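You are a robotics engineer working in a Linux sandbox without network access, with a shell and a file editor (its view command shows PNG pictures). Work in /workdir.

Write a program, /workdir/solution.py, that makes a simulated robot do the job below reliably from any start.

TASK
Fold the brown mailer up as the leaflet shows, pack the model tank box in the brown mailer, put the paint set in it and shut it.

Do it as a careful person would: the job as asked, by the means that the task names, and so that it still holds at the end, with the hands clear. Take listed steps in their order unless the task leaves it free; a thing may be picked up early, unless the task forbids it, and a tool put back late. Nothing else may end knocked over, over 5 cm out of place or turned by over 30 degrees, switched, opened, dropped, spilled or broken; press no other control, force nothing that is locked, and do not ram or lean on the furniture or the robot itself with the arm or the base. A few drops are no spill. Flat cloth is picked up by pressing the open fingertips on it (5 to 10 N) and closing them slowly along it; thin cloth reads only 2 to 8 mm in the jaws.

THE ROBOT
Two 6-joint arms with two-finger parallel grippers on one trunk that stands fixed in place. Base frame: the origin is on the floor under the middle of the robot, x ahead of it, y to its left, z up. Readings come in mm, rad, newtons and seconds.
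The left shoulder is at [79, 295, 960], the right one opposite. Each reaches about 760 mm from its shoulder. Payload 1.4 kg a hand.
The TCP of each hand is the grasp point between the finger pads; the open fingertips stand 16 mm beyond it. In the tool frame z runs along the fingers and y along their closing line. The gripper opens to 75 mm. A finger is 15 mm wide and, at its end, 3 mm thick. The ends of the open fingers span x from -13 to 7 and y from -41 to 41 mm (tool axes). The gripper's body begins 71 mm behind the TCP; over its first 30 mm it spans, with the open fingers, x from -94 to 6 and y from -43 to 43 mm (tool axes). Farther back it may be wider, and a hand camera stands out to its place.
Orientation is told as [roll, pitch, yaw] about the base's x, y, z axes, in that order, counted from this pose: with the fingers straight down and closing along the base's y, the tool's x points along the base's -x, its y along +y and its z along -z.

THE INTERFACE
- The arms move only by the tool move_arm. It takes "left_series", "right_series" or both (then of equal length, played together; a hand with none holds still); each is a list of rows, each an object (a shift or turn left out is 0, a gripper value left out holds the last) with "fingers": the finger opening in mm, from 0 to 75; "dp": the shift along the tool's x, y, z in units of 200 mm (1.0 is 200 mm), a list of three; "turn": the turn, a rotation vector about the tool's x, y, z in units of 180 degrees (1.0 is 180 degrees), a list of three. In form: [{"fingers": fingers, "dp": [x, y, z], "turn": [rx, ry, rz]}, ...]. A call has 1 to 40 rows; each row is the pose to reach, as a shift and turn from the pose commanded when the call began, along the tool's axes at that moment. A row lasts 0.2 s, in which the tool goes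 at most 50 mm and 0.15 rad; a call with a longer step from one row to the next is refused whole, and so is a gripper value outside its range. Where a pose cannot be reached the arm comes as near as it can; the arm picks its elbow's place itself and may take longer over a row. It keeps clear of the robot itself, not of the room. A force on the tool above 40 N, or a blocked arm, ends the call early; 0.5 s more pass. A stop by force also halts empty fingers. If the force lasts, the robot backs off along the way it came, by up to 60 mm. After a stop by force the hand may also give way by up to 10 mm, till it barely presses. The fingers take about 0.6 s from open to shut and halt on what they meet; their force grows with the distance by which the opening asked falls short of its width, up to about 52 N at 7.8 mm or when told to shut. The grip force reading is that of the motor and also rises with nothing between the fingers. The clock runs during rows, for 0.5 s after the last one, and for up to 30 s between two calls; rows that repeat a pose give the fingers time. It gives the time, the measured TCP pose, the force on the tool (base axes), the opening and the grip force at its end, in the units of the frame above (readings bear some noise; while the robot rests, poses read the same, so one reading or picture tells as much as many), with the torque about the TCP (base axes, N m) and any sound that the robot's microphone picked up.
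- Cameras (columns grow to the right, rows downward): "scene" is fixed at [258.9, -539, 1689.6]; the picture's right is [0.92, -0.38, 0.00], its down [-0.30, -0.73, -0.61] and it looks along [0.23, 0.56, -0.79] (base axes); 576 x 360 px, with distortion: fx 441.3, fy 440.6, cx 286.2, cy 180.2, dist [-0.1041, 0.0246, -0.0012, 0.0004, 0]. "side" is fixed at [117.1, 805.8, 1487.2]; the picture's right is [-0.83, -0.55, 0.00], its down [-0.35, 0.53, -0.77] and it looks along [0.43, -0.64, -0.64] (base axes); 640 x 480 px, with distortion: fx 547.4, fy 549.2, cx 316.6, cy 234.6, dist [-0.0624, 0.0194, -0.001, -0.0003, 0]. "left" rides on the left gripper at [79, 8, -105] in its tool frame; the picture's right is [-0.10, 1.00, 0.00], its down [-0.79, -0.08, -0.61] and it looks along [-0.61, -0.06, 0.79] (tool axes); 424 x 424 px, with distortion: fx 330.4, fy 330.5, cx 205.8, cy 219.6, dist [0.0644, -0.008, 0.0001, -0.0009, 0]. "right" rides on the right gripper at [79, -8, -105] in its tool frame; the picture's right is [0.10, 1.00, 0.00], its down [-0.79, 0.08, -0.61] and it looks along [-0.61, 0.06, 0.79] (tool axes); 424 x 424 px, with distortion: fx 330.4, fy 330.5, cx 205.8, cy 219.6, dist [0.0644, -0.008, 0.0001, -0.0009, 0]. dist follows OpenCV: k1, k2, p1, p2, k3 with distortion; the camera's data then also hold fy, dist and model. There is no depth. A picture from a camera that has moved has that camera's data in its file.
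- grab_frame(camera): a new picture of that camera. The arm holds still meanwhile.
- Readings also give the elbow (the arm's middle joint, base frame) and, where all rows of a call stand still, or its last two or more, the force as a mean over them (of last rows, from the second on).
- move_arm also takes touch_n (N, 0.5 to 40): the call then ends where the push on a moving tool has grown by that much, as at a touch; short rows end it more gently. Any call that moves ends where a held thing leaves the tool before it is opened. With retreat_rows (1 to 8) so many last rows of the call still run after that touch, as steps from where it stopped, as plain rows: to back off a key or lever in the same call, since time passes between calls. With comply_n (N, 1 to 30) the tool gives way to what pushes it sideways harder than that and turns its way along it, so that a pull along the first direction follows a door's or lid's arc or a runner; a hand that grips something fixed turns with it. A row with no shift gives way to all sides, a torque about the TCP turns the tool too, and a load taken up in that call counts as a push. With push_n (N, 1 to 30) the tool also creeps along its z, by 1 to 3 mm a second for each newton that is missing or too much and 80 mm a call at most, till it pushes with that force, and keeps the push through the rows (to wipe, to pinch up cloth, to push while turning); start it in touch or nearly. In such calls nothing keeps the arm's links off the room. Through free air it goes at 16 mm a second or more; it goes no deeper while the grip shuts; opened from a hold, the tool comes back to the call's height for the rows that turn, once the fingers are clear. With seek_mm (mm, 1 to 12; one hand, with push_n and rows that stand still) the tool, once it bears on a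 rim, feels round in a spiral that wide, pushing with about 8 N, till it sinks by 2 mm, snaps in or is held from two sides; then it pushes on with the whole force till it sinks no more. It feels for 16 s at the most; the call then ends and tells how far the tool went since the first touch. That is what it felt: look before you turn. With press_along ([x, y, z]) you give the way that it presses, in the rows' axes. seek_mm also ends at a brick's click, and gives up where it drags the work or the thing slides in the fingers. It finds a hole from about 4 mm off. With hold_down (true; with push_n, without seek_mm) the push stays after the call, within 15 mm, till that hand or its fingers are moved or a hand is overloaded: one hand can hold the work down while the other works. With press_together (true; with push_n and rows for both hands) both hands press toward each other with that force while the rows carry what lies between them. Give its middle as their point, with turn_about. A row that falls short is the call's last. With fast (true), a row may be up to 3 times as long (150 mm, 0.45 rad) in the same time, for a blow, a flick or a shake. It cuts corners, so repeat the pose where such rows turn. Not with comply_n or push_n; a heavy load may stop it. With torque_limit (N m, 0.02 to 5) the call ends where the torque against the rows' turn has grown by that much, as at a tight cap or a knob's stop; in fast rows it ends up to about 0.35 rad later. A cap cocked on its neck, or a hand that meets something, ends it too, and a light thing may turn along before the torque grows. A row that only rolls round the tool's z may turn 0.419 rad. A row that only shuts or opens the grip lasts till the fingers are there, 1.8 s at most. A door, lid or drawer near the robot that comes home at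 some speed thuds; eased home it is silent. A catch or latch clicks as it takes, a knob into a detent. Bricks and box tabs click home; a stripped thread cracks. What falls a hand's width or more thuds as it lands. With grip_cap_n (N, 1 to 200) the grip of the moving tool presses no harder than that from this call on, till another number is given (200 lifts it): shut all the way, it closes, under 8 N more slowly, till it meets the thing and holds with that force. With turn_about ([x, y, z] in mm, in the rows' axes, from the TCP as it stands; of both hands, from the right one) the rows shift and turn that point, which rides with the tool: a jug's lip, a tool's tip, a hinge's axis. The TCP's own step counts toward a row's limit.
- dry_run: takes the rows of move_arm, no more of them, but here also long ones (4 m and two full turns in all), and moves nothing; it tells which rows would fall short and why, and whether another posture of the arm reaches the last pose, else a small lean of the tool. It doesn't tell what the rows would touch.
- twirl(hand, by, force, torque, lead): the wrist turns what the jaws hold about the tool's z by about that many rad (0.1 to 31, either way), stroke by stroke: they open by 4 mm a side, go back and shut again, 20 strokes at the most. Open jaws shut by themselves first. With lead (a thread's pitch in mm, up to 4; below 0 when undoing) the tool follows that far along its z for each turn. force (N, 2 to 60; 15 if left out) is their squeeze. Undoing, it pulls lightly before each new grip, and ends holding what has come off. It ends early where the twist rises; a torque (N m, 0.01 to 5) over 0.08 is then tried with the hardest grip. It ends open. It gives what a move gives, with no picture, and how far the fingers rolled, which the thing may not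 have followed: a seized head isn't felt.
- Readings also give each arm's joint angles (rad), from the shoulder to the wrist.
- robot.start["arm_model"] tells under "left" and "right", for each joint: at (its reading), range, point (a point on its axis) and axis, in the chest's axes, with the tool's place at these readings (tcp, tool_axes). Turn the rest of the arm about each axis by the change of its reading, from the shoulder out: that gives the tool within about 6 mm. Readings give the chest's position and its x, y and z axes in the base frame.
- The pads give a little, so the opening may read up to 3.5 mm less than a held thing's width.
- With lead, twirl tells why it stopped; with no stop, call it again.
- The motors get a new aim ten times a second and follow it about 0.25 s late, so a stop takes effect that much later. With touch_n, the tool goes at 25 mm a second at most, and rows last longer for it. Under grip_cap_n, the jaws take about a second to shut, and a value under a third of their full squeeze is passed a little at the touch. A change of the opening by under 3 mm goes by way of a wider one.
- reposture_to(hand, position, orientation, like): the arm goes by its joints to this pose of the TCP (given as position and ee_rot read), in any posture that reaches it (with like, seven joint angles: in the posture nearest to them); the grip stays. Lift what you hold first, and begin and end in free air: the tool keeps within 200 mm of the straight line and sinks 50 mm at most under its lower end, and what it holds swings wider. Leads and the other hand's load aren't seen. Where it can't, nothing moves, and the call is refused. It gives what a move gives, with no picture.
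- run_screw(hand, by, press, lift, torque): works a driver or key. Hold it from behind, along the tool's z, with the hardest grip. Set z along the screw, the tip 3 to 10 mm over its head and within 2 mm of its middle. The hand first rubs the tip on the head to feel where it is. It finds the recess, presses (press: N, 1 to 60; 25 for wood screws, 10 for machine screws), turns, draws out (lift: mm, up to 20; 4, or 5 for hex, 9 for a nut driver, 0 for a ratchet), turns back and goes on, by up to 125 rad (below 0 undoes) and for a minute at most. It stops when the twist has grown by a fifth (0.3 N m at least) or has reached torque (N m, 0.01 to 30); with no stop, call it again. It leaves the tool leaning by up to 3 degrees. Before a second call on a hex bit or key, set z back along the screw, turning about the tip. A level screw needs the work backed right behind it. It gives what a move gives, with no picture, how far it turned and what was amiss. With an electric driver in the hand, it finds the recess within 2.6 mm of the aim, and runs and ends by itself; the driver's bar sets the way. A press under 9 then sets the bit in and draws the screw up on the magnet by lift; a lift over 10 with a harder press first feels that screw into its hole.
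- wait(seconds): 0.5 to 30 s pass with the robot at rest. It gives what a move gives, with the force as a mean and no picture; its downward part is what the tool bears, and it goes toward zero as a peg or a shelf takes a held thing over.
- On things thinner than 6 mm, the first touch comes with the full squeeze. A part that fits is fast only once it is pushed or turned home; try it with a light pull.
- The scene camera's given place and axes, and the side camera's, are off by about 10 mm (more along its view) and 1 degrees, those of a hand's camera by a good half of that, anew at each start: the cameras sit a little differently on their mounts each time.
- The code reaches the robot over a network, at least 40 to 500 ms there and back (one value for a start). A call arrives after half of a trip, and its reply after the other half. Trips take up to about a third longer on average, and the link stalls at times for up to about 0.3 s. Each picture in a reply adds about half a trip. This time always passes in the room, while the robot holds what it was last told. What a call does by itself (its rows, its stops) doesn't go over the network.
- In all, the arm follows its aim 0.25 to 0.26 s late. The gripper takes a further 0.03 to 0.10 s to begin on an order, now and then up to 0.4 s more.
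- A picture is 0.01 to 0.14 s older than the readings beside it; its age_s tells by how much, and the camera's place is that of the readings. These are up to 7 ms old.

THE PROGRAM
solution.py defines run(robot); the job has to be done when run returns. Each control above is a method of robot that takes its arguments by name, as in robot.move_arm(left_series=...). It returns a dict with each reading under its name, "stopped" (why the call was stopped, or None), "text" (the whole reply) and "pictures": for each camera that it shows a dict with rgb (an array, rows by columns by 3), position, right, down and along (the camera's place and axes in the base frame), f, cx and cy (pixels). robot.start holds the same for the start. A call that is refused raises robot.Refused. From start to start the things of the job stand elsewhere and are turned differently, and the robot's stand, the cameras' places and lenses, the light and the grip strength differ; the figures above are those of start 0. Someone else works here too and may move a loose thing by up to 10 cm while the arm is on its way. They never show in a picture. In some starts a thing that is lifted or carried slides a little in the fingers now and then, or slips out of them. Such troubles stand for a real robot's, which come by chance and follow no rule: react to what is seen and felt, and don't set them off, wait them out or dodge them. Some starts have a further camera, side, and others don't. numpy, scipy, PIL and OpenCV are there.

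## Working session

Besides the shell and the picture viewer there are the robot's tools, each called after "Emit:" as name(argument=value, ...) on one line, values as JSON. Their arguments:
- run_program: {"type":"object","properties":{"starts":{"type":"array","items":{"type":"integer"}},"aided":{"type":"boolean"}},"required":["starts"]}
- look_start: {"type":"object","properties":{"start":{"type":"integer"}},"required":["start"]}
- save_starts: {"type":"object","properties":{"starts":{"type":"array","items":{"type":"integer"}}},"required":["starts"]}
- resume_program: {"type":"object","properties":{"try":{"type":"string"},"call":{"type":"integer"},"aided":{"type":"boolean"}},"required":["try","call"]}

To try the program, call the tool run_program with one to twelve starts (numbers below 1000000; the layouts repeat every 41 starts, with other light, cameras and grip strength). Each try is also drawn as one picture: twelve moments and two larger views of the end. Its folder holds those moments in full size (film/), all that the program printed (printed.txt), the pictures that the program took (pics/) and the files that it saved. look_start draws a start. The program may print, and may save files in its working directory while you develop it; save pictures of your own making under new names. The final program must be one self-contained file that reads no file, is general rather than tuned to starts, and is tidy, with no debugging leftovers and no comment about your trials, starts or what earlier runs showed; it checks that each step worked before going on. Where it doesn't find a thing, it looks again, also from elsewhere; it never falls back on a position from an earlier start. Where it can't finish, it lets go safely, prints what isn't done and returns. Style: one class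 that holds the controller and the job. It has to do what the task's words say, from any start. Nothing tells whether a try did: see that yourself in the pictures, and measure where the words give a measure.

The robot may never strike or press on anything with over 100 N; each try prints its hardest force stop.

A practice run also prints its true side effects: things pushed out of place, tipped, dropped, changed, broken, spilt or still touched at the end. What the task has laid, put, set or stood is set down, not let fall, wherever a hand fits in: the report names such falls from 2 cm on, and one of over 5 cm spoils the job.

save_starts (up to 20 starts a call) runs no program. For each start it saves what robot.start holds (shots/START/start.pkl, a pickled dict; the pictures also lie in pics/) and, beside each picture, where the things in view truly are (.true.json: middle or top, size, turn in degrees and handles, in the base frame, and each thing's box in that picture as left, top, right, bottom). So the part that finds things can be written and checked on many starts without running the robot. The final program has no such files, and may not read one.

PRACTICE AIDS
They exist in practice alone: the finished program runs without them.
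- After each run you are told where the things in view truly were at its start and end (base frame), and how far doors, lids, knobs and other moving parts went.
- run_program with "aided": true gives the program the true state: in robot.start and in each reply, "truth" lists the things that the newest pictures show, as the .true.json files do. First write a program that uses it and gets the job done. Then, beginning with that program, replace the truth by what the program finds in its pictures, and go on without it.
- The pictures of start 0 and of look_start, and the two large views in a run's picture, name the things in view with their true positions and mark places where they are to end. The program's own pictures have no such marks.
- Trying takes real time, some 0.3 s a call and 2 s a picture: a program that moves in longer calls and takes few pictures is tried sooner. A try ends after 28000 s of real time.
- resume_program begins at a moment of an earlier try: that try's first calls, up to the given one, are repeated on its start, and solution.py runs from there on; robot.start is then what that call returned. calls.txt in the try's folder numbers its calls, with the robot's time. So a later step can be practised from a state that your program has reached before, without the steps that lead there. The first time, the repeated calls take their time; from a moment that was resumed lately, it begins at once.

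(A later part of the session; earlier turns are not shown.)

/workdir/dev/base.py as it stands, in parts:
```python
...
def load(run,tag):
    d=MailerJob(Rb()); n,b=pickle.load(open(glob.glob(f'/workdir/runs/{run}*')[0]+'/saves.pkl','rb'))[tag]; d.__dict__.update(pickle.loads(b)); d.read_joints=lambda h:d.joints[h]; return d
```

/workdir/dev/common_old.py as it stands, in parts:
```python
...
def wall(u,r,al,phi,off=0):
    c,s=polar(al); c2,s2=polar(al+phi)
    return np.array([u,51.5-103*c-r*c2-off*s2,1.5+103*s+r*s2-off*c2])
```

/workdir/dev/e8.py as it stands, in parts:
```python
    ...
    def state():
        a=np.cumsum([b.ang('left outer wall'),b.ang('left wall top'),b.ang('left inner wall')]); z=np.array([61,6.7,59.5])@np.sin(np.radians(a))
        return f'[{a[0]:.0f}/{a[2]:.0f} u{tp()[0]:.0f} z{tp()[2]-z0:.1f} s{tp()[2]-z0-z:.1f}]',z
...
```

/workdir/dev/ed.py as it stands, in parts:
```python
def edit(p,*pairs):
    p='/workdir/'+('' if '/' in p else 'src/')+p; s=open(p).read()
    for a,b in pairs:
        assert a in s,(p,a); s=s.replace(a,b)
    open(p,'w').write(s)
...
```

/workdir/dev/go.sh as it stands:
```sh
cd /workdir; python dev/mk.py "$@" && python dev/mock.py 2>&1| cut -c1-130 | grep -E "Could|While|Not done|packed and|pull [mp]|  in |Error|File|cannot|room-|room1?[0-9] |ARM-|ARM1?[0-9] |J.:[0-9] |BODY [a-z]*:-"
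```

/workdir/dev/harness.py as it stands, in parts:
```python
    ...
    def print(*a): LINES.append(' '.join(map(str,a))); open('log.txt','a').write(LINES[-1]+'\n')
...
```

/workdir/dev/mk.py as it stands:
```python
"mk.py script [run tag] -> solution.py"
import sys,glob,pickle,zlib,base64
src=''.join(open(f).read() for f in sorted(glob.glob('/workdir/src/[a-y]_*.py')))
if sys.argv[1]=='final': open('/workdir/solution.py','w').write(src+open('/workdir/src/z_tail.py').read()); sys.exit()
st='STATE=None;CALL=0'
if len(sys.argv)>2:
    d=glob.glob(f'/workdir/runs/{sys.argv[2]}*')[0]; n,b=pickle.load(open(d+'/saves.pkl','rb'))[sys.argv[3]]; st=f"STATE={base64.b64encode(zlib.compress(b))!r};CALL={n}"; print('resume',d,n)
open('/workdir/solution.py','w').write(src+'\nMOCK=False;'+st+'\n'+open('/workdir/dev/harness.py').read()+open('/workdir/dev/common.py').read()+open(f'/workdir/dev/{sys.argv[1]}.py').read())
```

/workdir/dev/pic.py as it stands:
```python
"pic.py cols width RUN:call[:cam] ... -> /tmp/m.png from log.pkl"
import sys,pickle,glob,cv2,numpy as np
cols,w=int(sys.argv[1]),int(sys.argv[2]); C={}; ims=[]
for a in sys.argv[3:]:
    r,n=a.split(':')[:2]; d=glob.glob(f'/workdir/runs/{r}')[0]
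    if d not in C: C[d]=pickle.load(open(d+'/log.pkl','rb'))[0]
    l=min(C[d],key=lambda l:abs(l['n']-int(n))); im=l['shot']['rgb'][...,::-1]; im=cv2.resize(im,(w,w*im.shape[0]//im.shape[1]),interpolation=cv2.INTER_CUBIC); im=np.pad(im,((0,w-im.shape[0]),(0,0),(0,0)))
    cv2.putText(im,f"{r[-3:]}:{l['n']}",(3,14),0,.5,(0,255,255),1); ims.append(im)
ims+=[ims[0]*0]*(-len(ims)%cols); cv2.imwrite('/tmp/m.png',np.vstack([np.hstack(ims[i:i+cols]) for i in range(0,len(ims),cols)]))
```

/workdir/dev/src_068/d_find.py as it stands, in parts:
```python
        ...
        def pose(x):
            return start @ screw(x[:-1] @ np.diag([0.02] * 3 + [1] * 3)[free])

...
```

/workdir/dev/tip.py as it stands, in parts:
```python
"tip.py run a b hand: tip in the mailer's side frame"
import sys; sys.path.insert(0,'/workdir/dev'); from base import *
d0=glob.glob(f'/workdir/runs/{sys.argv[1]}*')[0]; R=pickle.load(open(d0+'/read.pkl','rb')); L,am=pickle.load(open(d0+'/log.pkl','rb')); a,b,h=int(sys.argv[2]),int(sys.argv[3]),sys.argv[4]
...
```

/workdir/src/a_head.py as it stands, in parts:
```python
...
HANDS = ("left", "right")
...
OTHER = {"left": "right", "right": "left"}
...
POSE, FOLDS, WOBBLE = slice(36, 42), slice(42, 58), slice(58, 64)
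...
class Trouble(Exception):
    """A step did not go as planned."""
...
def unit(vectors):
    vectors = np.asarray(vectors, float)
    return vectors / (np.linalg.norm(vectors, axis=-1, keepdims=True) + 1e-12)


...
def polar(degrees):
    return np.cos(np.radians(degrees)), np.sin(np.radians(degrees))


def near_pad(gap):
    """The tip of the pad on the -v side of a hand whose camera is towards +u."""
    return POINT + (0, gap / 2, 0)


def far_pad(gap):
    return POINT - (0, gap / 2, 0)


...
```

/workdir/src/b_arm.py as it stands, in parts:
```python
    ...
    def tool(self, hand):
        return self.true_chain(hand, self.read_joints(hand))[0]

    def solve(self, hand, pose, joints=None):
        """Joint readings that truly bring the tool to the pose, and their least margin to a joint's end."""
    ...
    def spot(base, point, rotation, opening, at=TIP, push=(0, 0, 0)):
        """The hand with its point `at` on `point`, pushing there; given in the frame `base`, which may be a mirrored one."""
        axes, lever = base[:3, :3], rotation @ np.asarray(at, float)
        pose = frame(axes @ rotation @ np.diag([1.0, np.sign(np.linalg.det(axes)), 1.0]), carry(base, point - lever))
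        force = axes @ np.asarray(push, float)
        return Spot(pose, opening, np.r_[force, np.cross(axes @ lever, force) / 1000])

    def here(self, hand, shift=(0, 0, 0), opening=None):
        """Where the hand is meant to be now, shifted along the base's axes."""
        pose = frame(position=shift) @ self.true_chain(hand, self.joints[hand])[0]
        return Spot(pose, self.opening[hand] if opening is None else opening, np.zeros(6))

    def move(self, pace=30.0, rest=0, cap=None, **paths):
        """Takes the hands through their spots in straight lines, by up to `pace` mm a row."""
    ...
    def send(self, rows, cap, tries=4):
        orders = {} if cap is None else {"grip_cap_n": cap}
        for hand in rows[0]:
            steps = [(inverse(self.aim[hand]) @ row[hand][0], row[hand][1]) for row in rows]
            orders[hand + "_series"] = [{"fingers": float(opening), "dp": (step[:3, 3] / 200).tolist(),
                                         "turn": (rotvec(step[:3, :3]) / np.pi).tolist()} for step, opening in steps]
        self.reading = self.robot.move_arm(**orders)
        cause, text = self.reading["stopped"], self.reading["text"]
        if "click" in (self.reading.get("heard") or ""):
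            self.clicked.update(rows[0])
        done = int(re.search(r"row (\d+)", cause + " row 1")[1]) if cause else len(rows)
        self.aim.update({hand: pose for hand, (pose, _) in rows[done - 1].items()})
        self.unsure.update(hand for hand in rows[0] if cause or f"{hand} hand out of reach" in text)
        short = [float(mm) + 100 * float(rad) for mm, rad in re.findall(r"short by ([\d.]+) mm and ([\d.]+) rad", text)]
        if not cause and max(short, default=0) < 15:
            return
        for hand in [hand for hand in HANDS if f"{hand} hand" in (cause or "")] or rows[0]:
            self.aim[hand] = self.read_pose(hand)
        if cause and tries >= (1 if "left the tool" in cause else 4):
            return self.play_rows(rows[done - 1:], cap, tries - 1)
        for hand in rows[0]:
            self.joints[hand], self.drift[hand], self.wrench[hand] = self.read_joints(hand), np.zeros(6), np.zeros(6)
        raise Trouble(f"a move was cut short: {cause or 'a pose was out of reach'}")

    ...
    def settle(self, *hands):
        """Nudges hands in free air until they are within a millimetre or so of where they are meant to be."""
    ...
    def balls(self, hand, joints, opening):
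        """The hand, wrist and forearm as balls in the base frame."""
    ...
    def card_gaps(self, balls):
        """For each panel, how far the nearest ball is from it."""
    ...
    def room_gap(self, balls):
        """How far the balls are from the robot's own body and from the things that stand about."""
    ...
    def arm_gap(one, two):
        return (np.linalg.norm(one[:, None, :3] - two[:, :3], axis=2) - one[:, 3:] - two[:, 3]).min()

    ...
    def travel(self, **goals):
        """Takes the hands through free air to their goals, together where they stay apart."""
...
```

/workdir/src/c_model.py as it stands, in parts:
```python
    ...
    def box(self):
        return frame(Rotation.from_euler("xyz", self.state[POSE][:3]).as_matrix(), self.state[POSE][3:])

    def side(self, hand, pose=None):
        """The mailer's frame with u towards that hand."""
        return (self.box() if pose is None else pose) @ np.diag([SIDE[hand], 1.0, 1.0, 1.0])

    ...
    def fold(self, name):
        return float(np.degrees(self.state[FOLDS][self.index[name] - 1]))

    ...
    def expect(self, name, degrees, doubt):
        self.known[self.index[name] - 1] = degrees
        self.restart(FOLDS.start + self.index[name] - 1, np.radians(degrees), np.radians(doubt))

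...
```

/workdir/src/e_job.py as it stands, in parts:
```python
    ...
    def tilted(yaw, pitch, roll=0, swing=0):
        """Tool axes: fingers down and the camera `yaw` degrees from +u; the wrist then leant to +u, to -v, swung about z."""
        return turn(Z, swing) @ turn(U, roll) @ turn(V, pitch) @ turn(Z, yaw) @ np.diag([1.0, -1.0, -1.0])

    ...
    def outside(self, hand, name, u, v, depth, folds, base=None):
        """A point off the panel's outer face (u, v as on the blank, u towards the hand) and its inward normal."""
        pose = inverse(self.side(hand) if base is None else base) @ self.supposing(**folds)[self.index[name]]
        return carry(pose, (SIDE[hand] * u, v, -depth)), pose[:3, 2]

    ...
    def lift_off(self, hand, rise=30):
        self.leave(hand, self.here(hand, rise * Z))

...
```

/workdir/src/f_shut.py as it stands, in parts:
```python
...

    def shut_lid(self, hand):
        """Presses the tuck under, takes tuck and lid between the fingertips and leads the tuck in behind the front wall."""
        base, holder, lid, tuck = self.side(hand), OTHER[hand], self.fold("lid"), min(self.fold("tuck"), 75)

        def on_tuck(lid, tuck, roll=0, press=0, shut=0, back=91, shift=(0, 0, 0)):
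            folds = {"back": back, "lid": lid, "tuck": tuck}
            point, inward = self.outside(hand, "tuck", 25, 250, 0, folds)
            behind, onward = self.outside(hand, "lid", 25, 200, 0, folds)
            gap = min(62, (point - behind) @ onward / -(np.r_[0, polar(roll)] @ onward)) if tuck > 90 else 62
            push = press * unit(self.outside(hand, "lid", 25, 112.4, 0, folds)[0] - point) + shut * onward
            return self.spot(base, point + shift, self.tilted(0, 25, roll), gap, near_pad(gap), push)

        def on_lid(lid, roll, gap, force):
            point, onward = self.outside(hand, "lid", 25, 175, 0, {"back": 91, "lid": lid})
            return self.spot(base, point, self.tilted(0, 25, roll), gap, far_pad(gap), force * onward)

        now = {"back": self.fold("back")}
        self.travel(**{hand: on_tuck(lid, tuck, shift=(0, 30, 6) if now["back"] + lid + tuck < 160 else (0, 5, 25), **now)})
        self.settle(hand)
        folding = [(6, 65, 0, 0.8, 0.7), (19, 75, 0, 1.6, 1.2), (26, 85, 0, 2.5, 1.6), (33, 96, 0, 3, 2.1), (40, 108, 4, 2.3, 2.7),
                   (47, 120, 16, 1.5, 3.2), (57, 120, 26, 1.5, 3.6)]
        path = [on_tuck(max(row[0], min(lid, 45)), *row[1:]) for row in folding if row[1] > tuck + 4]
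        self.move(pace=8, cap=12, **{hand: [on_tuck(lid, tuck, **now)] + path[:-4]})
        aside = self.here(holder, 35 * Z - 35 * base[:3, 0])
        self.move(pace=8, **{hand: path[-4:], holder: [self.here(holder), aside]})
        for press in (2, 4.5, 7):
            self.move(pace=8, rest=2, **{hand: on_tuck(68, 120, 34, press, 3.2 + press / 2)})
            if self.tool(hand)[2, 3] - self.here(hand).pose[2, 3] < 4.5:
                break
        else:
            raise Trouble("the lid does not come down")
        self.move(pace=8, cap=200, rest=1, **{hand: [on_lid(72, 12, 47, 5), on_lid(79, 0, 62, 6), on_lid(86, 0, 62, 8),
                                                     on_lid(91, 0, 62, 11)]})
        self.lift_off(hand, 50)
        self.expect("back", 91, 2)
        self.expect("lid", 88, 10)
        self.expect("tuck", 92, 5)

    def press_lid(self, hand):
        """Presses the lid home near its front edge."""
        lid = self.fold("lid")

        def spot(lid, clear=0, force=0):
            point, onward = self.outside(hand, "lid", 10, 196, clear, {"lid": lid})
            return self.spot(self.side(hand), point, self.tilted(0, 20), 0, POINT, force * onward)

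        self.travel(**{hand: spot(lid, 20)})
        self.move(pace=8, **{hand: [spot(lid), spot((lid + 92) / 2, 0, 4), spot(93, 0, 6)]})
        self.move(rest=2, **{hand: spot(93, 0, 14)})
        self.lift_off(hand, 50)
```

```bash
cd /workdir; python dev/pic.py 4 420 073*124:452 073*124:456 073*124:458 073*124:460 073*124:463 073*124:465 073*124:467 073*124:469; cat runs/073_start124/calls.txt | sed -n '455,470p' | cut -c1-200; ls -la --time-style=full-iso runs/073_start124 | head
```

```text
455 778.8 s move_arm
456 778.9 s grab_frame
457 780.2 s move_arm
458 780.3 s grab_frame
459 781.6 s move_arm
460 781.7 s grab_frame
461 783.3 s move_arm
462 784.5 s move_arm
463 784.6 s grab_frame
464 785.7 s move_arm
465 785.8 s grab_frame
466 786.9 s move_arm
467 787.0 s grab_frame
468 788.5 s move_arm
469 788.6 s grab_frame
470 790.1 s move_arm
total 15640
drwxr-xr-x   4 agent agent     4096 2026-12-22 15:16:00.090112626 +0000 .
drwxr-xr-x 135 agent agent     4096 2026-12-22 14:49:32.226183936 +0000 ..
-rw-r--r--   1 agent agent    10097 1970-01-01 00:00:00.000000000 +0000 calls.txt
drwxr-xr-x   2 agent agent     4096 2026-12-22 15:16:00.082112627 +0000 film
-rw-r--r--   1 agent agent  1342116 1970-01-01 00:00:00.000000000 +0000 film.png
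-rw-r--r--   1 agent agent 14420333 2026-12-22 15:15:18.266114505 +0000 log.pkl
-rw-r--r--   1 agent agent     2482 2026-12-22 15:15:18.255911133 +0000 log.txt
drwxr-xr-x   2 agent agent     4096 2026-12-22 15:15:17.277435053 +0000 pics
-rw-r--r--   1 agent agent       13 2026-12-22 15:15:18.266114505 +0000 printed.txt
```

View /tmp/m.png

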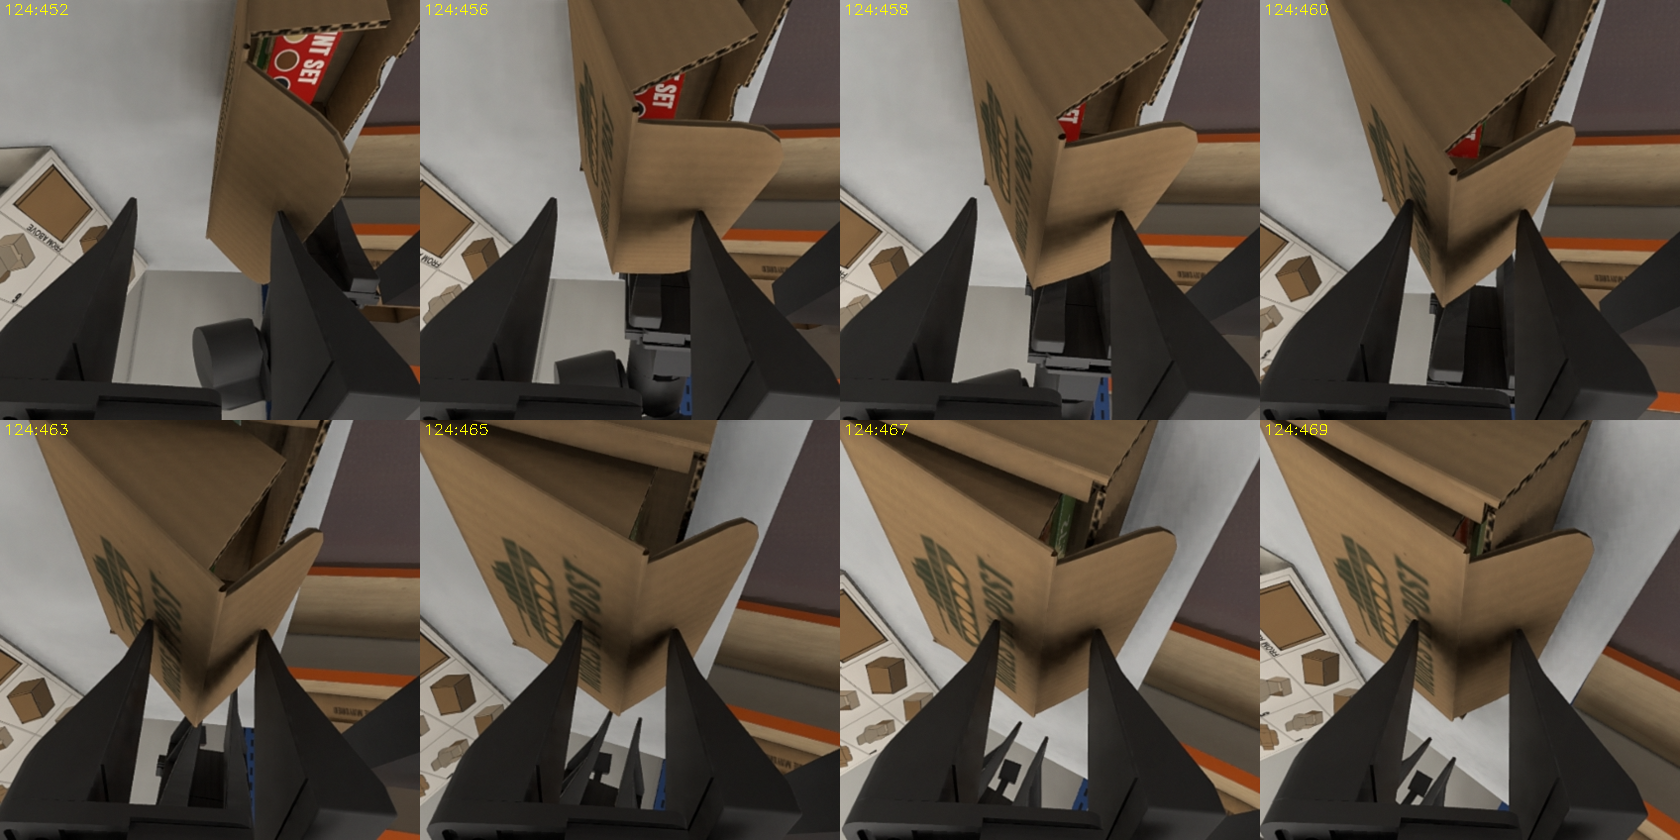

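```bash
cd /workdir; cp -r src /tmp/src_072; python - <<'E'
import sys; sys.path.insert(0,'/workdir/dev'); from ed import *
print(open('/workdir/dev/ed.py').read())
s=open('src/f_shut.py').read()
a=s.index('    def shut_lid'); b=s.index('    def press_lid')
new='''    def shut_lid(self, hand):
        """Presses the tuck under and leads it in behind the front wall, while the other hand braces the back wall."""
        base, holder, lid, tuck = self.side(hand), OTHER[hand], self.fold("lid"), min(self.fold("tuck"), 75)

        def on_tuck(lid, tuck, roll=0, press=0, shut=0, clear=62, back=91, shift=(0, 0, 0)):
            folds = {"back": back, "lid": lid, "tuck": tuck}
            point, inward = self.outside(hand, "tuck", 15, 250, 0, folds)
            behind, onward = self.outside(hand, "lid", 15, 200, 0, folds)
            gap = min(62, clear + max(0, (point - behind) @ onward / -(np.r_[0, polar(roll)] @ onward)))
            push = press * unit(self.outside(hand, "lid", 15, 112.4, 0, folds)[0] - point) + shut * onward
            return self.spot(base, point + shift, self.tilted(0, 25, roll), gap, near_pad(gap), push)

        def on_lid(lid, roll, gap, force):
            point, onward = self.outside(hand, "lid", 15, 175, 0, {"back": 91, "lid": lid})
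            return self.spot(base, point, self.tilted(0, 25, roll), gap, far_pad(gap), force * onward)

        def bracing(clear):
            return self.spot(self.side(holder), (8, 53.5 + clear, 47), self.tilted(0, 48), 60, near_pad(66))

        self.lift_off(holder, 25)
        self.travel(**{holder: bracing(55)})
        now = {"back": self.fold("back")}
        self.travel(**{hand: on_tuck(lid, tuck, shift=(0, 30, 6), **now)})
        self.settle(hand)
        folding = [(6, 65, 0, 0.8, 0.7), (19, 75, 0, 1.6, 1.2), (26, 85, 0, 2.5, 1.6)]
        self.move(pace=8, **{hand: [on_tuck(lid, tuck, **now)] + [on_tuck(max(row[0], lid), *row[1:]) for row in folding if row[1] > tuck + 4]})
        self.move(pace=10, **{holder: bracing(8)})
        self.settle(holder)
        self.move(pace=4, **{holder: bracing(0)})
        folding = [(33, 96, 0, 3.2, 2, 10), (39, 108, 4, 3.8, 2.2, 4), (46, 118, 14, 4.2, 2.3, 1), (57, 120, 26, 4.2, 2.5, 0)]
        self.move(pace=8, cap=12, **{hand: [on_tuck(*row) for row in folding]})
        for shut in (2.8, 4.5, 6.5):
            self.move(pace=8, rest=2, **{hand: on_tuck(68, 120, 34, 4.2, shut, 0)})
            if self.tool(hand)[2, 3] - self.here(hand).pose[2, 3] < 4.5:
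                break
        else:
            raise Trouble("the lid does not come down")
        self.move(pace=8, cap=200, rest=1, **{hand: [on_lid(72, 12, 47, 5), on_lid(79, 0, 62, 6), on_lid(86, 0, 62, 8),
                                                     on_lid(91, 0, 62, 11)]})
        self.move(pace=10, **{holder: bracing(25)})
        self.lift_off(hand, 50)
        self.expect("back", 91, 2)
        self.expect("lid", 88, 10)
        self.expect("tuck", 92, 5)

'''
open('src/f_shut.py','w').write(s[:a]+new+s[b:])
edit('src/b_arm.py',('for hand in [hand for hand in HANDS if f"{hand} hand" in (cause or "")] or rows[0]:','for hand in {hand for hand in HANDS if f"{hand} hand" in (cause or "")} | set(rows[0]):')) if False else None
E
grep -h -B0 -E "stopped in" runs/072*/log.txt runs/069*/log.txt| sed 's/TXT [0-9]*//; s/row [0-9]*/row N/; s/[0-9.]* N/X N/' | sort | uniq -c | sort -rn | head; sh dev/go.sh t1; cat dev/mock.py | head -60
```

```text
def edit(p,*pairs):
    p='/workdir/'+('' if '/' in p else 'src/')+p; s=open(p).read()
    for a,b in pairs:
        assert a in s,(p,a); s=s.replace(a,b)
    open(p,'w').write(s)
def cut(p,a,b,new=''):
    p='/workdir/'+('' if '/' in p else 'src/')+p; s=open(p).read(); i=s.index(a); j=s.index(b,i) if b else len(s); open(p,'w').write(s[:i]+new+s[j:])

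     34 --
     25    stopped in rowX N (right hand): the force on the tool passed its limit at 40 N (the readings are from after the stop); the commanded pose is now the measured one
     11 Could not pack the paint set yet: a move was cut short: stopped in rowX N (right hand): the force on the tool passed its limit at 40 N (the readings are from after the stop); the commanded pose is now the measured one
      8    stopped in rowX N (right hand): the held thing left the tool; the commanded pose is now the measured one
      7 While letting go: a move was cut short: stopped in rowX N (right hand): the force on the tool passed its limit at 40 N (the readings are from after the stop); the commanded pose is now the measured one
      7    stopped in rowX N (right hand): the arm was blocked (hand on something outside); the commanded pose is now the measured one
      6 While letting go: a move was cut short: stopped in rowX N (right hand): the arm was blocked (hand on something outside); the commanded pose is now the measured one
      3 Could not close the right side yet: a move was cut short: stopped in rowX N (right hand): the force on the tool passed its limit at 40 N (the readings are from after the stop); the commanded pose is now the measured one
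      3    stopped in rowX N (left hand): the force on the tool passed its limit at 40 N (the readings are from after the stop); the commanded pose is now the measured one
      2 Could not raise the front wall yet: a move was cut short: stopped in rowX N (right hand): the force on the tool passed its limit at 40 N (the readings are from after the stop); the commanded pose is now the measured one
  pull model [320. 364.]
pull_thing:1345 l n5 J4:47 room16   fing  
pull_thing:1347 l n4 J4:54 room-2   fing  
pull_thing:1347 l n4 J4:54 room-2   fing  
pull_thing:1348 l n6 J4:42 room-2   fing  
pull_thing:1349 l n4 J4:42 room-1   fing  
look:1249 r n28 J5:5    fing  
roll_side:1173 l n2 J4:33 room14   fing  
roll_side:1175 l n3 J4:31 room14   fing li:3 
pick:1383 l n2 J4:40 room14   fing  
pick:1385 l n4 J4:38 room10   fing  
pick:1389 l n5 J4:38 room-2   fing  
carry_to:1114 r n12 J7:21    fing tuck:-33,lid:-23,rw:-21,front:-2 | BODY tuck:-33,lid:-23,rw:-21
pick:1385 r n4 J4:37 room15  bodytable23 fing  
pick:1389 r n5 J4:37 room-2  bodytable23 fing  
shut_lid:1515 l n22 J5:13 room-24   fing lw:6 
shut_lid:1521 l n5 J4:29 room-24 ARM16  fing lid:-9,tuck:-3,lw:-1,back:5 | BODY lid:-2,tuck:-1,lw:-1
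shut_lid:1523 l n2 J6:43 room7 ARM11  fing lid:-10,tuck:-9,lw:-9,back:-3 | BODY lid:-9,tuck:-9,lw:-9
shut_lid:1525 r n10 J5:46  ARM12  fing tuck:-8 | BODY tuck:-0
shut_lid:1534 l n3 J4:40 room-10 ARM37  fing lid:-8,tuck:-3,lw:-1,back:6 | BODY lid:-1,tuck:-1,lw:-1
let_go:1800 l n2 J4:40 room-10   fing  
let_go:1801 l n3 J4:40 room-10   fing  
let_go:1804 l n4 J4:35 room-4   fing  
The mailer is folded, packed and shut.
"offline dry run of solution.py with perfect arms: prints margins per call"
import sys,pickle,numpy as np,traceback
G={}; exec(compile(open('/workdir/solution.py').read().replace('MOCK=False','MOCK=True'),'solution.py','exec'),G); globals().update({k:v for k,v in G.items() if not k.startswith('__')})
class Rb:
    class Refused(Exception): pass
    start=pickle.load(open('/workdir/shots/6/start.pkl','rb'))
def play(s,tracks,cap=None):
    N=len(next(iter(tracks.values()))); best={}; rep=[]
    for k in range(N):
        for h,t in tracks.items(): s.joints[h],s.opening[h],s.wrench[h]=t[k]
        for h in tracks if k%3==0 or k==N-1 else ():
            q=s.joints[h]; b=s.balls(h,q,s.opening[h]); g=s.gaps(h,q,s.opening[h]); e=s.arms[h]['range']; m=np.degrees(np.minimum(q-e[:,0],e[:,1]-q)); cg=s.card_gaps(b); nf=len(s.hull(h,0))-27
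            B=best.setdefault(h,dict(j=np.full(6,999.),g=np.full(4,999.),c=np.full(17,999.),cb=np.full(17,999.),t=999))
            B['j']=np.minimum(B['j'],m); B['g']=np.minimum(B['g'],g); B['c']=np.minimum(B['c'],cg); B['cb']=np.minimum(B['cb'],s.card_gaps(b[nf:])); B['t']=min(B['t'],(b[nf:,2]-b[nf:,3]).min()-750)
    f=[x for x in traceback.extract_stack() if x.filename=='solution.py' and x.name not in('move','travel','grip','run','park','leave','land','lift_off')][-1]
    for h,B in best.items():
        j=B['j'].argmin(); nm=lambda c,t:','.join(f"{short(s.panels[i].name)}:{c[i]:.0f}" for i in np.argsort(c)[:4] if c[i]<t)
        print(f"{f.name}:{f.lineno} {h[0]} n{N} J{JOINTS[j]+1}:{B['j'][j]:.0f}",f"room{B['g'][2]:.0f}"*int(B['g'][2]<40),f"ARM{B['g'][3]:.0f}"*int(B['g'][3]<40),f"bodytable{B['t']:.0f}"*int(B['t']<25),'fing',nm(B['c'],6),'| BODY '+nm(B['cb'],14) if B['cb'].min()<14 else '')
    s.reading=dict(s.reading); s.rows=getattr(s,'rows',0)+N+4
    for h in HANDS: s.reading[h+'_opening']=max(3,s.opening[h])+8*(s.opening[h] in(45,35)); s.reading[h+'_grip_force']=50
Dev.play=play; Dev.anchor=lambda s,h:None; Dev.settle=lambda s,*h:None; Dev.read_joints=lambda s,h:s.joints[h] if hasattr(s,'joints') and h in s.joints else MailerJob.read_joints(s,h)
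if __name__=='__main__':
    Dev.snap=lambda s,c:{'camera':c}; Dev.fit=lambda s,*a,**k:1; Dev.learn_fingertips=lambda s,*a:None; Dev.table_edge=lambda s,a:CFG[3]
    Dev.search=lambda s,sh,w=None:s.box() if w else frame(turn(Z,CFG[2]),(*CFG[:2],750))
    def see(s,sh,n,h=0):
        c=CFG[4+(n==PAINTS)]; return (s.box() if h else s.things.get(n,frame(turn(Z,c[2]),(*c[:2],750)))),1
    Dev.see_thing=see; Dev.fit_block=lambda s,sh,n,p,f:(p,1); rs=Dev.roll_side
    def roll(s,h): rs(s,h); s.clicked.add(h)
    Dev.roll_side=roll
    G['run'](Rb())
```

```bash
cd /workdir; sed -n '/def mark_room/,/def lift_off/p' src/e_job.py; cat dev/base.py; cat dev/all.py
```

```text
    def mark_room(self, edge):
        """Notes the table's front edge, and keeps the arms off the leaflet, which leans at the back beside the blank."""
        beside = self.box()[1, 3]
        self.edge, self.lane = edge, np.clip(beside, -105, 90)
        foot = frame(turn(V, 36), (edge + 305, beside + 400, TABLE))
        self.obstacles = [(foot @ frame(position=(50, 0, 165)), (50, 290, 165))]

    def site(self, yaw, nearest, margin, rightward=0):
        """A place for the mailer, no nearer to the robot than `nearest` and `margin` behind the table's edge."""
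        lane = self.lane - rightward
        return frame(turn(Z, yaw + 0.04 * lane), (max(nearest, self.edge + margin), lane, TABLE))

    def park(self, *hands):
        self.travel(**{hand: Spot(frame(turn(Z, SIDE[hand] * 60) @ DOWN, (300, -SIDE[hand] * 300, 940)), 75, np.zeros(6))
                       for hand in hands})

    def hold_down(self, hand, u, v, pitch, opening, swing=0):
        """Pins the card to the table with both open fingertips."""
        base, rotation = self.side(hand), self.tilted(0, pitch, 0, swing)
        self.travel(**{hand: self.spot(base, (u, v, 25), rotation, opening, POINT)})
        self.land(hand, self.spot(base, (u, v, CARD), rotation, opening, POINT, -11 * Z))

    def ease(self, hand, spots, clear_of=slice(2, 3)):
        """Above zero if the hand reaches all these spots and keeps clear there (of the room, or of what else gaps tells)."""
        found = [self.solve(hand, spot.pose) for spot in spots]
        clear = min(self.gaps(hand, joints, spots[0].opening)[clear_of].min() for joints, _ in found)
        return min(min(margin for _, margin in found) - 0.15, (clear - 8) / 80, 0.2)

    def check_grip(self, hand, what, cap=200):
        """Gives the fingers time to shut on a single layer of card, and shuts them anew if they hold it too weakly."""
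        for _ in range(3):
            if self.reading[hand + "_opening"] < 6:
                if self.reading[hand + "_grip_force"] > min(cap, 40) * 0.6:
                    break
                self.grip(hand, 8, cap)
            self.grip(hand, 0, cap, rest=3)
        if not 0.8 < self.reading[hand + "_opening"] < 6:
            raise Trouble(f"the {hand} hand missed {what}")

    def lift_off(self, hand, rise=30):
import sys,glob,pickle,numpy as np
G={}; exec(compile(''.join(open(f).read() for f in sorted(glob.glob('/workdir/src/[a-y]_*.py'))),'src','exec'),G); globals().update({k:v for k,v in G.items() if not k.startswith('__')})
np.set_printoptions(precision=1,suppress=True,linewidth=200)
class Rb:
    class Refused(Exception): pass
    start=pickle.load(open('/workdir/shots/6/start.pkl','rb'))
def load(run,tag):
    d=MailerJob(Rb()); n,b=pickle.load(open(glob.glob(f'/workdir/runs/{run}*')[0]+'/saves.pkl','rb'))[tag]; d.__dict__.update(pickle.loads(b)); d.read_joints=lambda h:d.joints[h]; return d
"mock on many layouts"
import pickle,sys,subprocess,os,re,collections,numpy as np
from concurrent.futures import ThreadPoolExecutor
L=pickle.load(open('/workdir/dev/lay.pkl','rb')); R=pickle.load(open('/workdir/dev/edges.pkl','rb'))
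def go(k):
    M,_,T,P=L[k]; f=lambda t:(*t['centre'][:2],t['yaw']); e=min((180,230,280,330),key=lambda x:abs(x+4-R[k][0]))
    o=subprocess.run(['python','/workdir/dev/mock.py'],env=dict(os.environ,CFG=str((*f(M),e,f(T),f(P))),OMP_NUM_THREADS='1',OPENBLAS_NUM_THREADS='1'),capture_output=True,text=True); o=o.stdout+o.stderr; open(f'/tmp/mock{k}.txt','w').write(o); W={}
    for l in o.split('\n'):
        if re.search('Could|While|Not done|Error|  in ',l): W.setdefault(l[:110],'')
        if l.startswith(('pick','pull_thing')): l=re.sub('room-[23] ','',l)
        for m in re.findall(r'room-\d+|room[0-7] |ARM-\d+|ARM\d |J.:[0-3] ',l): W[l.split(':')[0]+' '+l.split()[1]+' '+re.sub(r'-?\d+ ?$','',m)]=re.search(r'-?\d+ ?$',m)[0].strip()
    return f"{k} ({M['centre'][0]:.0f},{M['centre'][1]:.0f},{M['yaw']:.0f}) e{e} pulls{o.count('  pull ')} "+'; '.join(a+b for a,b in W.items())[:420]
for s in ThreadPoolExecutor(2).map(go,[int(k) for k in sys.argv[1:]] or range(41)): print(s,flush=True)
```

```bash
cd /workdir; cat > /tmp/br.py <<'E'
import sys; sys.path.insert(0,'/workdir/dev'); from base import *
import itertools
S=[load(f'072_start{k}','shut the lid') for k in (124,125,126,127,130,131,132,133,135,138,139,142)]
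for d in S: print(d.edge,round(d.lane),d.box()[:2,3].round(),np.degrees(d.state[POSE][2]).round(),end=' | ')
print()
def right(d,u,pitch):
    out=[]
    for lid,tuck,roll,gap in((26,85,0,62),(39,108,4,48),(57,120,26,42),(68,120,34,42)):
        p=d.outside('right','tuck',u,250,0,{'back':91,'lid':lid,'tuck':tuck})[0]; q,m=d.solve('right',d.spot(d.side('right'),p,d.tilted(0,pitch,roll),gap,near_pad(gap)).pose); out.append((d.balls('right',q,gap),m))
    p=d.outside('right','lid',u,175,0,{'back':91,'lid':91})[0]; q,m=d.solve('right',d.spot(d.side('right'),p,d.tilted(0,pitch,0),62,far_pad(62)).pose); out.append((d.balls('right',q,62),m))
    return out
RB={(u,p):[right(d,u,p) for d in S] for u,p in((15,25),(5,32),(0,40))}
for k,v in RB.items(): print(k,np.degrees(min(m for r in v for b,m in r)).round())
for u,pitch,swing,op,lid in itertools.product((10,35),(35,50,62),(0,-12),(20,50),(26,)):
    J=[];R=[];C=[];A={k:[] for k in RB}
    for i,d in enumerate(S):
        d.expect('lid',lid,1); d.expect('back',91,1); d.expect('tuck',85,1)
        sp=d.spot(d.side('left'),(u,53.5,50),d.tilted(0,pitch,0,swing),op,near_pad(op+6)); q,m=d.solve('left',sp.pose); b=d.balls('left',q,op)
        J.append(m);R.append(d.room_gap(b)); cg=d.card_gaps(b); C.append((cg[d.index['back']],cg[d.index['lid']],cg[d.index['left wing']]))
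        for k in RB: A[k].append(min(d.arm_gap(b,rb) for rb,_ in RB[k][i]))
    print(u,pitch,swing,op,'J',np.degrees(min(J)).round(),'room',round(min(R)),'card',np.min(C,0).round(),'arm',[round(min(a)) for a in A.values()])
E
python /tmp/br.py
```

```text
292.5 33 [378. -12.] -99.0 | 242.5 -93 [381. -85.] -101.0 | 222.5 -77 [379. -69.] -100.0 | 227.5 -46 [380. -39.] -100.0 | 287.5 90 [376.  14.] -97.0 | 157.5 -2 [377. -13.] -98.0 | 312.5 80 [377.   1.] -97.0 | 192.5 -28 [381. -23.] -99.0 | 227.5 -10 [379.  -9.] -98.0 | 177.5 -37 [379. -32.] -99.0 | 172.5 67 [379. -11.] -98.0 | 172.5 -99 [384. -88.] -99.0 | 
(15, 25) 31.0
(5, 32) 27.0
(0, 40) 23.0
10 35 0 20 J 29.0 room 31 card [-1.  0. 11.] arm [-16, -14, -14]
10 35 0 50 J 19.0 room 19 card [-1.  0.  9.] arm [-1, 0, -1]
10 35 -12 20 J 40.0 room 53 card [-2. -2. 11.] arm [-13, -11, -11]
10 35 -12 50 J 34.0 room 41 card [-2. -2.  6.] arm [1, 1, 2]
10 50 0 20 J 41.0 room 8 card [-1. -1.  2.] arm [15, 9, 7]
10 50 0 50 J 38.0 room -4 card [-1. -1.  9.] arm [15, 9, 7]
10 50 -12 20 J 47.0 room 32 card [ -4. -11. -10.] arm [10, 7, 5]
10 50 -12 50 J 46.0 room 20 card [-4. -5.  2.] arm [12, 7, 5]
10 62 0 20 J 29.0 room -9 card [-1. -2. -1.] arm [32, 29, 27]
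10 62 0 50 J 29.0 room -21 card [-1. -2. -1.] arm [35, 29, 27]
10 62 -12 20 J 36.0 room 15 card [ -4. -11. -11.] arm [23, 24, 23]
10 62 -12 50 J 36.0 room 3 card [ -4. -10.  -6.] arm [28, 26, 23]
35 35 0 20 J 34.0 room 28 card [-1.  0.  9.] arm [7, 2, 3]
35 35 0 50 J 25.0 room 16 card [-1.  0. 11.] arm [12, 7, 5]
35 35 -12 20 J 44.0 room 50 card [-2. -2.  0.] arm [4, -1, 0]
35 35 -12 50 J 38.0 room 38 card [-2. -2.  5.] arm [13, 9, 7]
35 50 0 20 J 40.0 room 5 card [-1. -1.  4.] arm [31, 32, 30]
35 50 0 50 J 40.0 room -7 card [-1. -1.  4.] arm [35, 32, 30]
35 50 -12 20 J 45.0 room 29 card [-4. -4. -4.] arm [27, 28, 28]
35 50 -12 50 J 44.0 room 17 card [-4. -4. -4.] arm [33, 29, 28]
35 62 0 20 J 27.0 room -12 card [-1. -2.  0.] arm [49, 52, 51]
35 62 0 50 J 27.0 room -24 card [-1. -2.  0.] arm [49, 52, 51]
35 62 -12 20 J 34.0 room 12 card [-4. -6. -5.] arm [43, 45, 48]
35 62 -12 50 J 33.0 room 0 card [-4. -6. -5.] arm [43, 46, 48]
```

```bash
cd /workdir; python - <<'E'
import sys; sys.path.insert(0,'/workdir/dev'); from ed import *
edit('f_shut.py',('''        def bracing(clear):
            return self.spot(self.side(holder), (8, 53.5 + clear, 47), self.tilted(0, 48), 60, near_pad(66))
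''','''        def bracing(u, clear):
            return self.spot(self.side(holder), (u, 55 + clear, 50), self.tilted(0, 45, 0, -6), 26, near_pad(32))
'''),('holder: bracing(55)','holder: bracing(135, 8)'),('''        self.move(pace=10, **{holder: bracing(8)})
''','''        self.move(pace=20, **{holder: bracing(30, 8)})
'''),('holder: bracing(0)','holder: bracing(30, 0)'),('holder: bracing(25)','holder: [bracing(30, 8), bracing(135, 8)]'),
('self.move(pace=10, **{holder: [bracing(30, 8), br','self.move(pace=20, **{holder: [bracing(30, 8), br'))
E
cat > dev/t2.py <<'E'
WATCH.update(shut_lid=(1,'right'))
def script(d):
    d.st('begin',HANDS,True)
    try: d.shut()
    except Trouble as e: print('T',e)
    print('x')
E
sh dev/go.sh t1 | grep -E 'shut_lid|Could|Err'; python dev/mk.py t2 072_start124 "shut the lid"
```

```text
shut_lid:1515 l n11 J6:36 room18   fing  
shut_lid:1521 l n6 J6:45 room20 ARM24  fing lw:-16,tuck:-13,lid:-12,li:5 | BODY lw:-16,tuck:-13,lid:-12
shut_lid:1523 l n2 J6:48 room34 ARM23  fing tuck:-16,lw:-16,lid:-11,back:-2 | BODY tuck:-16,lw:-16,lid:-11
shut_lid:1525 r n10 J5:46  ARM20  fing tuck:-8 | BODY tuck:-0
shut_lid:1534 l n7 J7:43 room18 ARM34  fing lw:-16,tuck:-13,lid:-12,lo:5 | BODY lw:-16,tuck:-13,lid:-12
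resume /workdir/runs/072_start124 416
```

Emit:
resume_program(try="072_start124", call=416, aided=true)

```text
start 124: the program ran to its end; ended at 819 s after 73 calls; force stops 0; side effects: none; picture: runs/074_start124/film.png
truly, at the start (base frame, mm): brown mailer middle [441.0, 35.0, 751.0], turned -84.0 degrees; model tank box middle [449.0, 315.0, 760.0], turned -140.0 degrees; brown mailer inside top [445.0, 35.0, 753.0], turned -84.0 degrees; paint set middle [556.0, -229.0, 758.0], turned -12.0 degrees; brown mailer left front ear middle [350.0, 134.0, 751.0], turned to -0.0 degrees (shut 90.0, open 0.0); brown mailer left inner wall middle [423.0, 220.0, 751.0], turned to -0.0 degrees (shut 90.0, open 0.0); brown mailer left wall top middle [426.0, 187.0, 751.0], turned to -0.0 degrees (shut 90.0, open 0.0); brown mailer left outer wall middle [429.0, 153.0, 751.0], turned to -0.0 degrees (shut 90.0, open 0.0); brown mailer front wall middle [359.0, 27.0, 751.0], turned to 0.0 degrees (shut 90.0, open 0.0); brown mailer left back ear middle [510.0, 149.0, 751.0], turned to 0.0 degrees (shut 90.0, open 0.0); brown mailer back wall middle [522.0, 43.0, 751.0], turned to -0.0 degrees (shut 90.0, open 0.0); brown mailer left lid wing middle [593.0, 149.0, 751.0], turned to 0.0 degrees (shut 90.0, open 0.0); brown mailer right front ear middle [371.0, -80.0, 751.0], turned to -0.0 degrees (shut 90.0, open 0.0); brown mailer lid middle [602.0, 50.0, 751.0], turned to -0.0 degrees (shut 90.0, open 0.0); brown mailer right outer wall middle [452.0, -84.0, 751.0], turned to -0.0 degrees (shut 90.0, open 0.0); brown mailer right back ear middle [531.0, -65.0, 751.0], turned to 0.0 degrees (shut 90.0, open 0.0)
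truly, at the end (base frame, mm): brown mailer middle [359.0, -19.0, 751.0], turned -95.0 degrees; model tank box middle [363.0, -13.0, 763.0], turned 83.0 degrees; paint set middle [362.0, -18.0, 782.0], turned 85.0 degrees; brown mailer left wall top middle [367.0, 66.0, 813.0], turned to 88.0 degrees (shut 90.0, open 0.0); brown mailer left outer wall middle [367.0, 69.0, 782.0], turned to 89.5 degrees (shut 90.0, open 0.0); brown mailer left inner wall middle [366.0, 62.0, 783.0], turned to 91.3 degrees (shut 90.0, open 0.0); brown mailer left lid wing middle [367.0, 57.0, 788.0], turned to 91.1 degrees (shut 90.0, open 0.0); brown mailer left front ear middle [334.0, 68.0, 783.0], turned to 89.4 degrees (shut 90.0, open 0.0); brown mailer back wall middle [410.0, -24.0, 782.0], turned to 91.1 degrees (shut 90.0, open 0.0); brown mailer lid middle [360.0, -19.0, 810.0], turned to 91.5 degrees (shut 90.0, open 0.0); brown mailer right wall top middle [352.0, -104.0, 813.0], turned to 84.6 degrees (shut 90.0, open 0.0); brown mailer tuck flap middle [310.0, -15.0, 781.0], turned to 87.9 degrees (shut 90.0, open 0.0); brown mailer front wall middle [304.0, -14.0, 781.0], turned to 83.2 degrees (shut 90.0, open 0.0); brown mailer right front ear middle [319.0, -101.0, 783.0], turned to 89.4 degrees (shut 90.0, open 0.0); brown mailer right lid wing middle [354.0, -95.0, 788.0], turned to 91.5 degrees (shut 90.0, open 0.0); brown mailer right outer wall middle [352.0, -107.0, 782.0], turned to 89.6 degrees (shut 90.0, open 0.0)
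truly, parts that move: brown mailer left front ear turns from 90 (shut) to 0 (open) degrees: -0 at the start, -0 to 89.5 on the way, 89.4 at the end; brown mailer left inner wall turns from 90 (shut) to 0 (open) degrees: -0 at the start, -0 to 93.4 on the way, 91.3 at the end; brown mailer left wall top turns from 90 (shut) to 0 (open) degrees: -0 at the start, -0 to 88.2 on the way, 88 at the end; brown mailer left outer wall turns from 90 (shut) to 0 (open) degrees: -0 at the start, -0 to 89.7 on the way, 89.5 at the end; brown mailer front wall turns from 90 (shut) to 0 (open) degrees: 0 at the start, 0 to 89.7 on the way, 83.2 at the end; brown mailer left back ear turns from 90 (shut) to 0 (open) degrees: 0 at the start, 0 to 89.4 on the way, 89.4 at the end; brown mailer back wall turns from 90 (shut) to 0 (open) degrees: -0 at the start, -0 to 91.3 on the way, 91.1 at the end; brown mailer left lid wing turns from 90 (shut) to 0 (open) degrees: 0 at the start, 0 to 91.2 on the way, 91.1 at the end
x troubles 0
```

```bash
cd /workdir; cat runs/074_start124/log.txt | cut -c1-200
```

```text
  reposture 417
[419 t734] begin front=90 lfe=89 lo=90 lt=86 li=93 lw=91 rfe=89 ro=90 rt=85 ri=94 rw=92 x=365 y=-14 yaw=-98
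[422 t739] shut l q46
  land hold_side rise-0 l(79,-36,67) m(0,-2,-2) F(-1,0,9) g20.2/0 [120.  25. -72.]
[429 t749] shut r q76 lid=1 tuck=-0 lw=97/91
[440 t768] shut r q80 e(2,4,-0) lid=1 tuck=47
[447 t779] shut_lid:1520.1 r(9,63,191) m(-1,0,-0) F(-6,6,3) g62.1/0 back=87 lid=2 tuck=48 lt=88 li=91
[449 t781] shut_lid:1520.2 r(9,35,178) m(-1,1,1) F(-3,5,2) g62.1/0 back=90 lid=9 tuck=60
[451 t782] shut_lid:1520.3 r(10,13,157) m(-1,4,1) F(-2,3,3) g62.1/0 lid=18 tuck=75
[453 t784] shut_lid:1520.4 r(10,1,142) m(-1,1,1) F(-3,2,3) g62.1/0 lid=28 tuck=83
[455 t786] shut_lid:1521.1 l(29,76,53) m(1,-3,-0) F(1,-5,0) g26.3/0 
[458 t788] shut_lid:1523.1 l(30,74,52) m(2,3,-1) F(0,5,-2) g26.3/0 
[460 t790] shut_lid:1525.1 r(10,-9,123) m(0,-2,-1) F(1,-1,3) g59.4/1 lid=38 tuck=86 x=367
[462 t791] shut_lid:1525.2 r(11,-12,109) m(1,-3,-2) F(-3,2,3) g51.2/1 lid=44 tuck=95 x=371 yaw=-96
[464 t792] shut_lid:1525.3 r(11,-14,101) m(1,-1,-0) F(-4,2,3) g43.4/2 lid=52 tuck=105
[466 t794] shut_lid:1525.4 r(12,-16,89) m(2,3,1) F(-2,-1,2) g39.8/3 lid=61 tuck=111 x=373 y=-16
[468 t796] shut_lid:1527.1 r(12,-18,75) m(1,4,1) F(1,-3,3) g43.3/2 lid=70 tuck=110 x=375 yaw=-94
[470 t798] shut_lid:1532.1 r(15,-38,70) m(5,-6,-9) F(1,-1,3) g47.2/0 front=83 lid=82 tuck=95 x=363 y=-18
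[472 t799] shut_lid:1532.2 r(17,-48,65) m(7,-6,-12) F(2,-1,3) g62.2/0 lid=91 tuck=88 x=359
[474 t800] shut_lid:1532.3 r(18,-48,64) m(7,-5,-5) F(2,-2,11) g62.4/0 
[476 t802] shut_lid:1532.4 r(18,-48,63) m(8,-4,-1) F(3,-2,19) g61.9/0 
[478 t802] shut_lid:1534.1 l(30,80,53) m(2,0,-0) F(1,-5,1) g26.3/0 
[480 t804] shut_lid:1534.2 l(133,77,52) m(-0,-2,-2) F(-1,-2,-1) g26.3/0 
[483 t809] shut r q83 lid=83/92 tuck=95/88
[489 t819] shut r q81 lid=84/92 tuck=91/88
x
[489 t819] end front=83 back=91 lid=92 tuck=88 lfe=89 lo=90 lt=88 li=91 lw=91 rfe=89 ro=90 rt=85 rw=92 x=359 y=-19 yaw=-95
```

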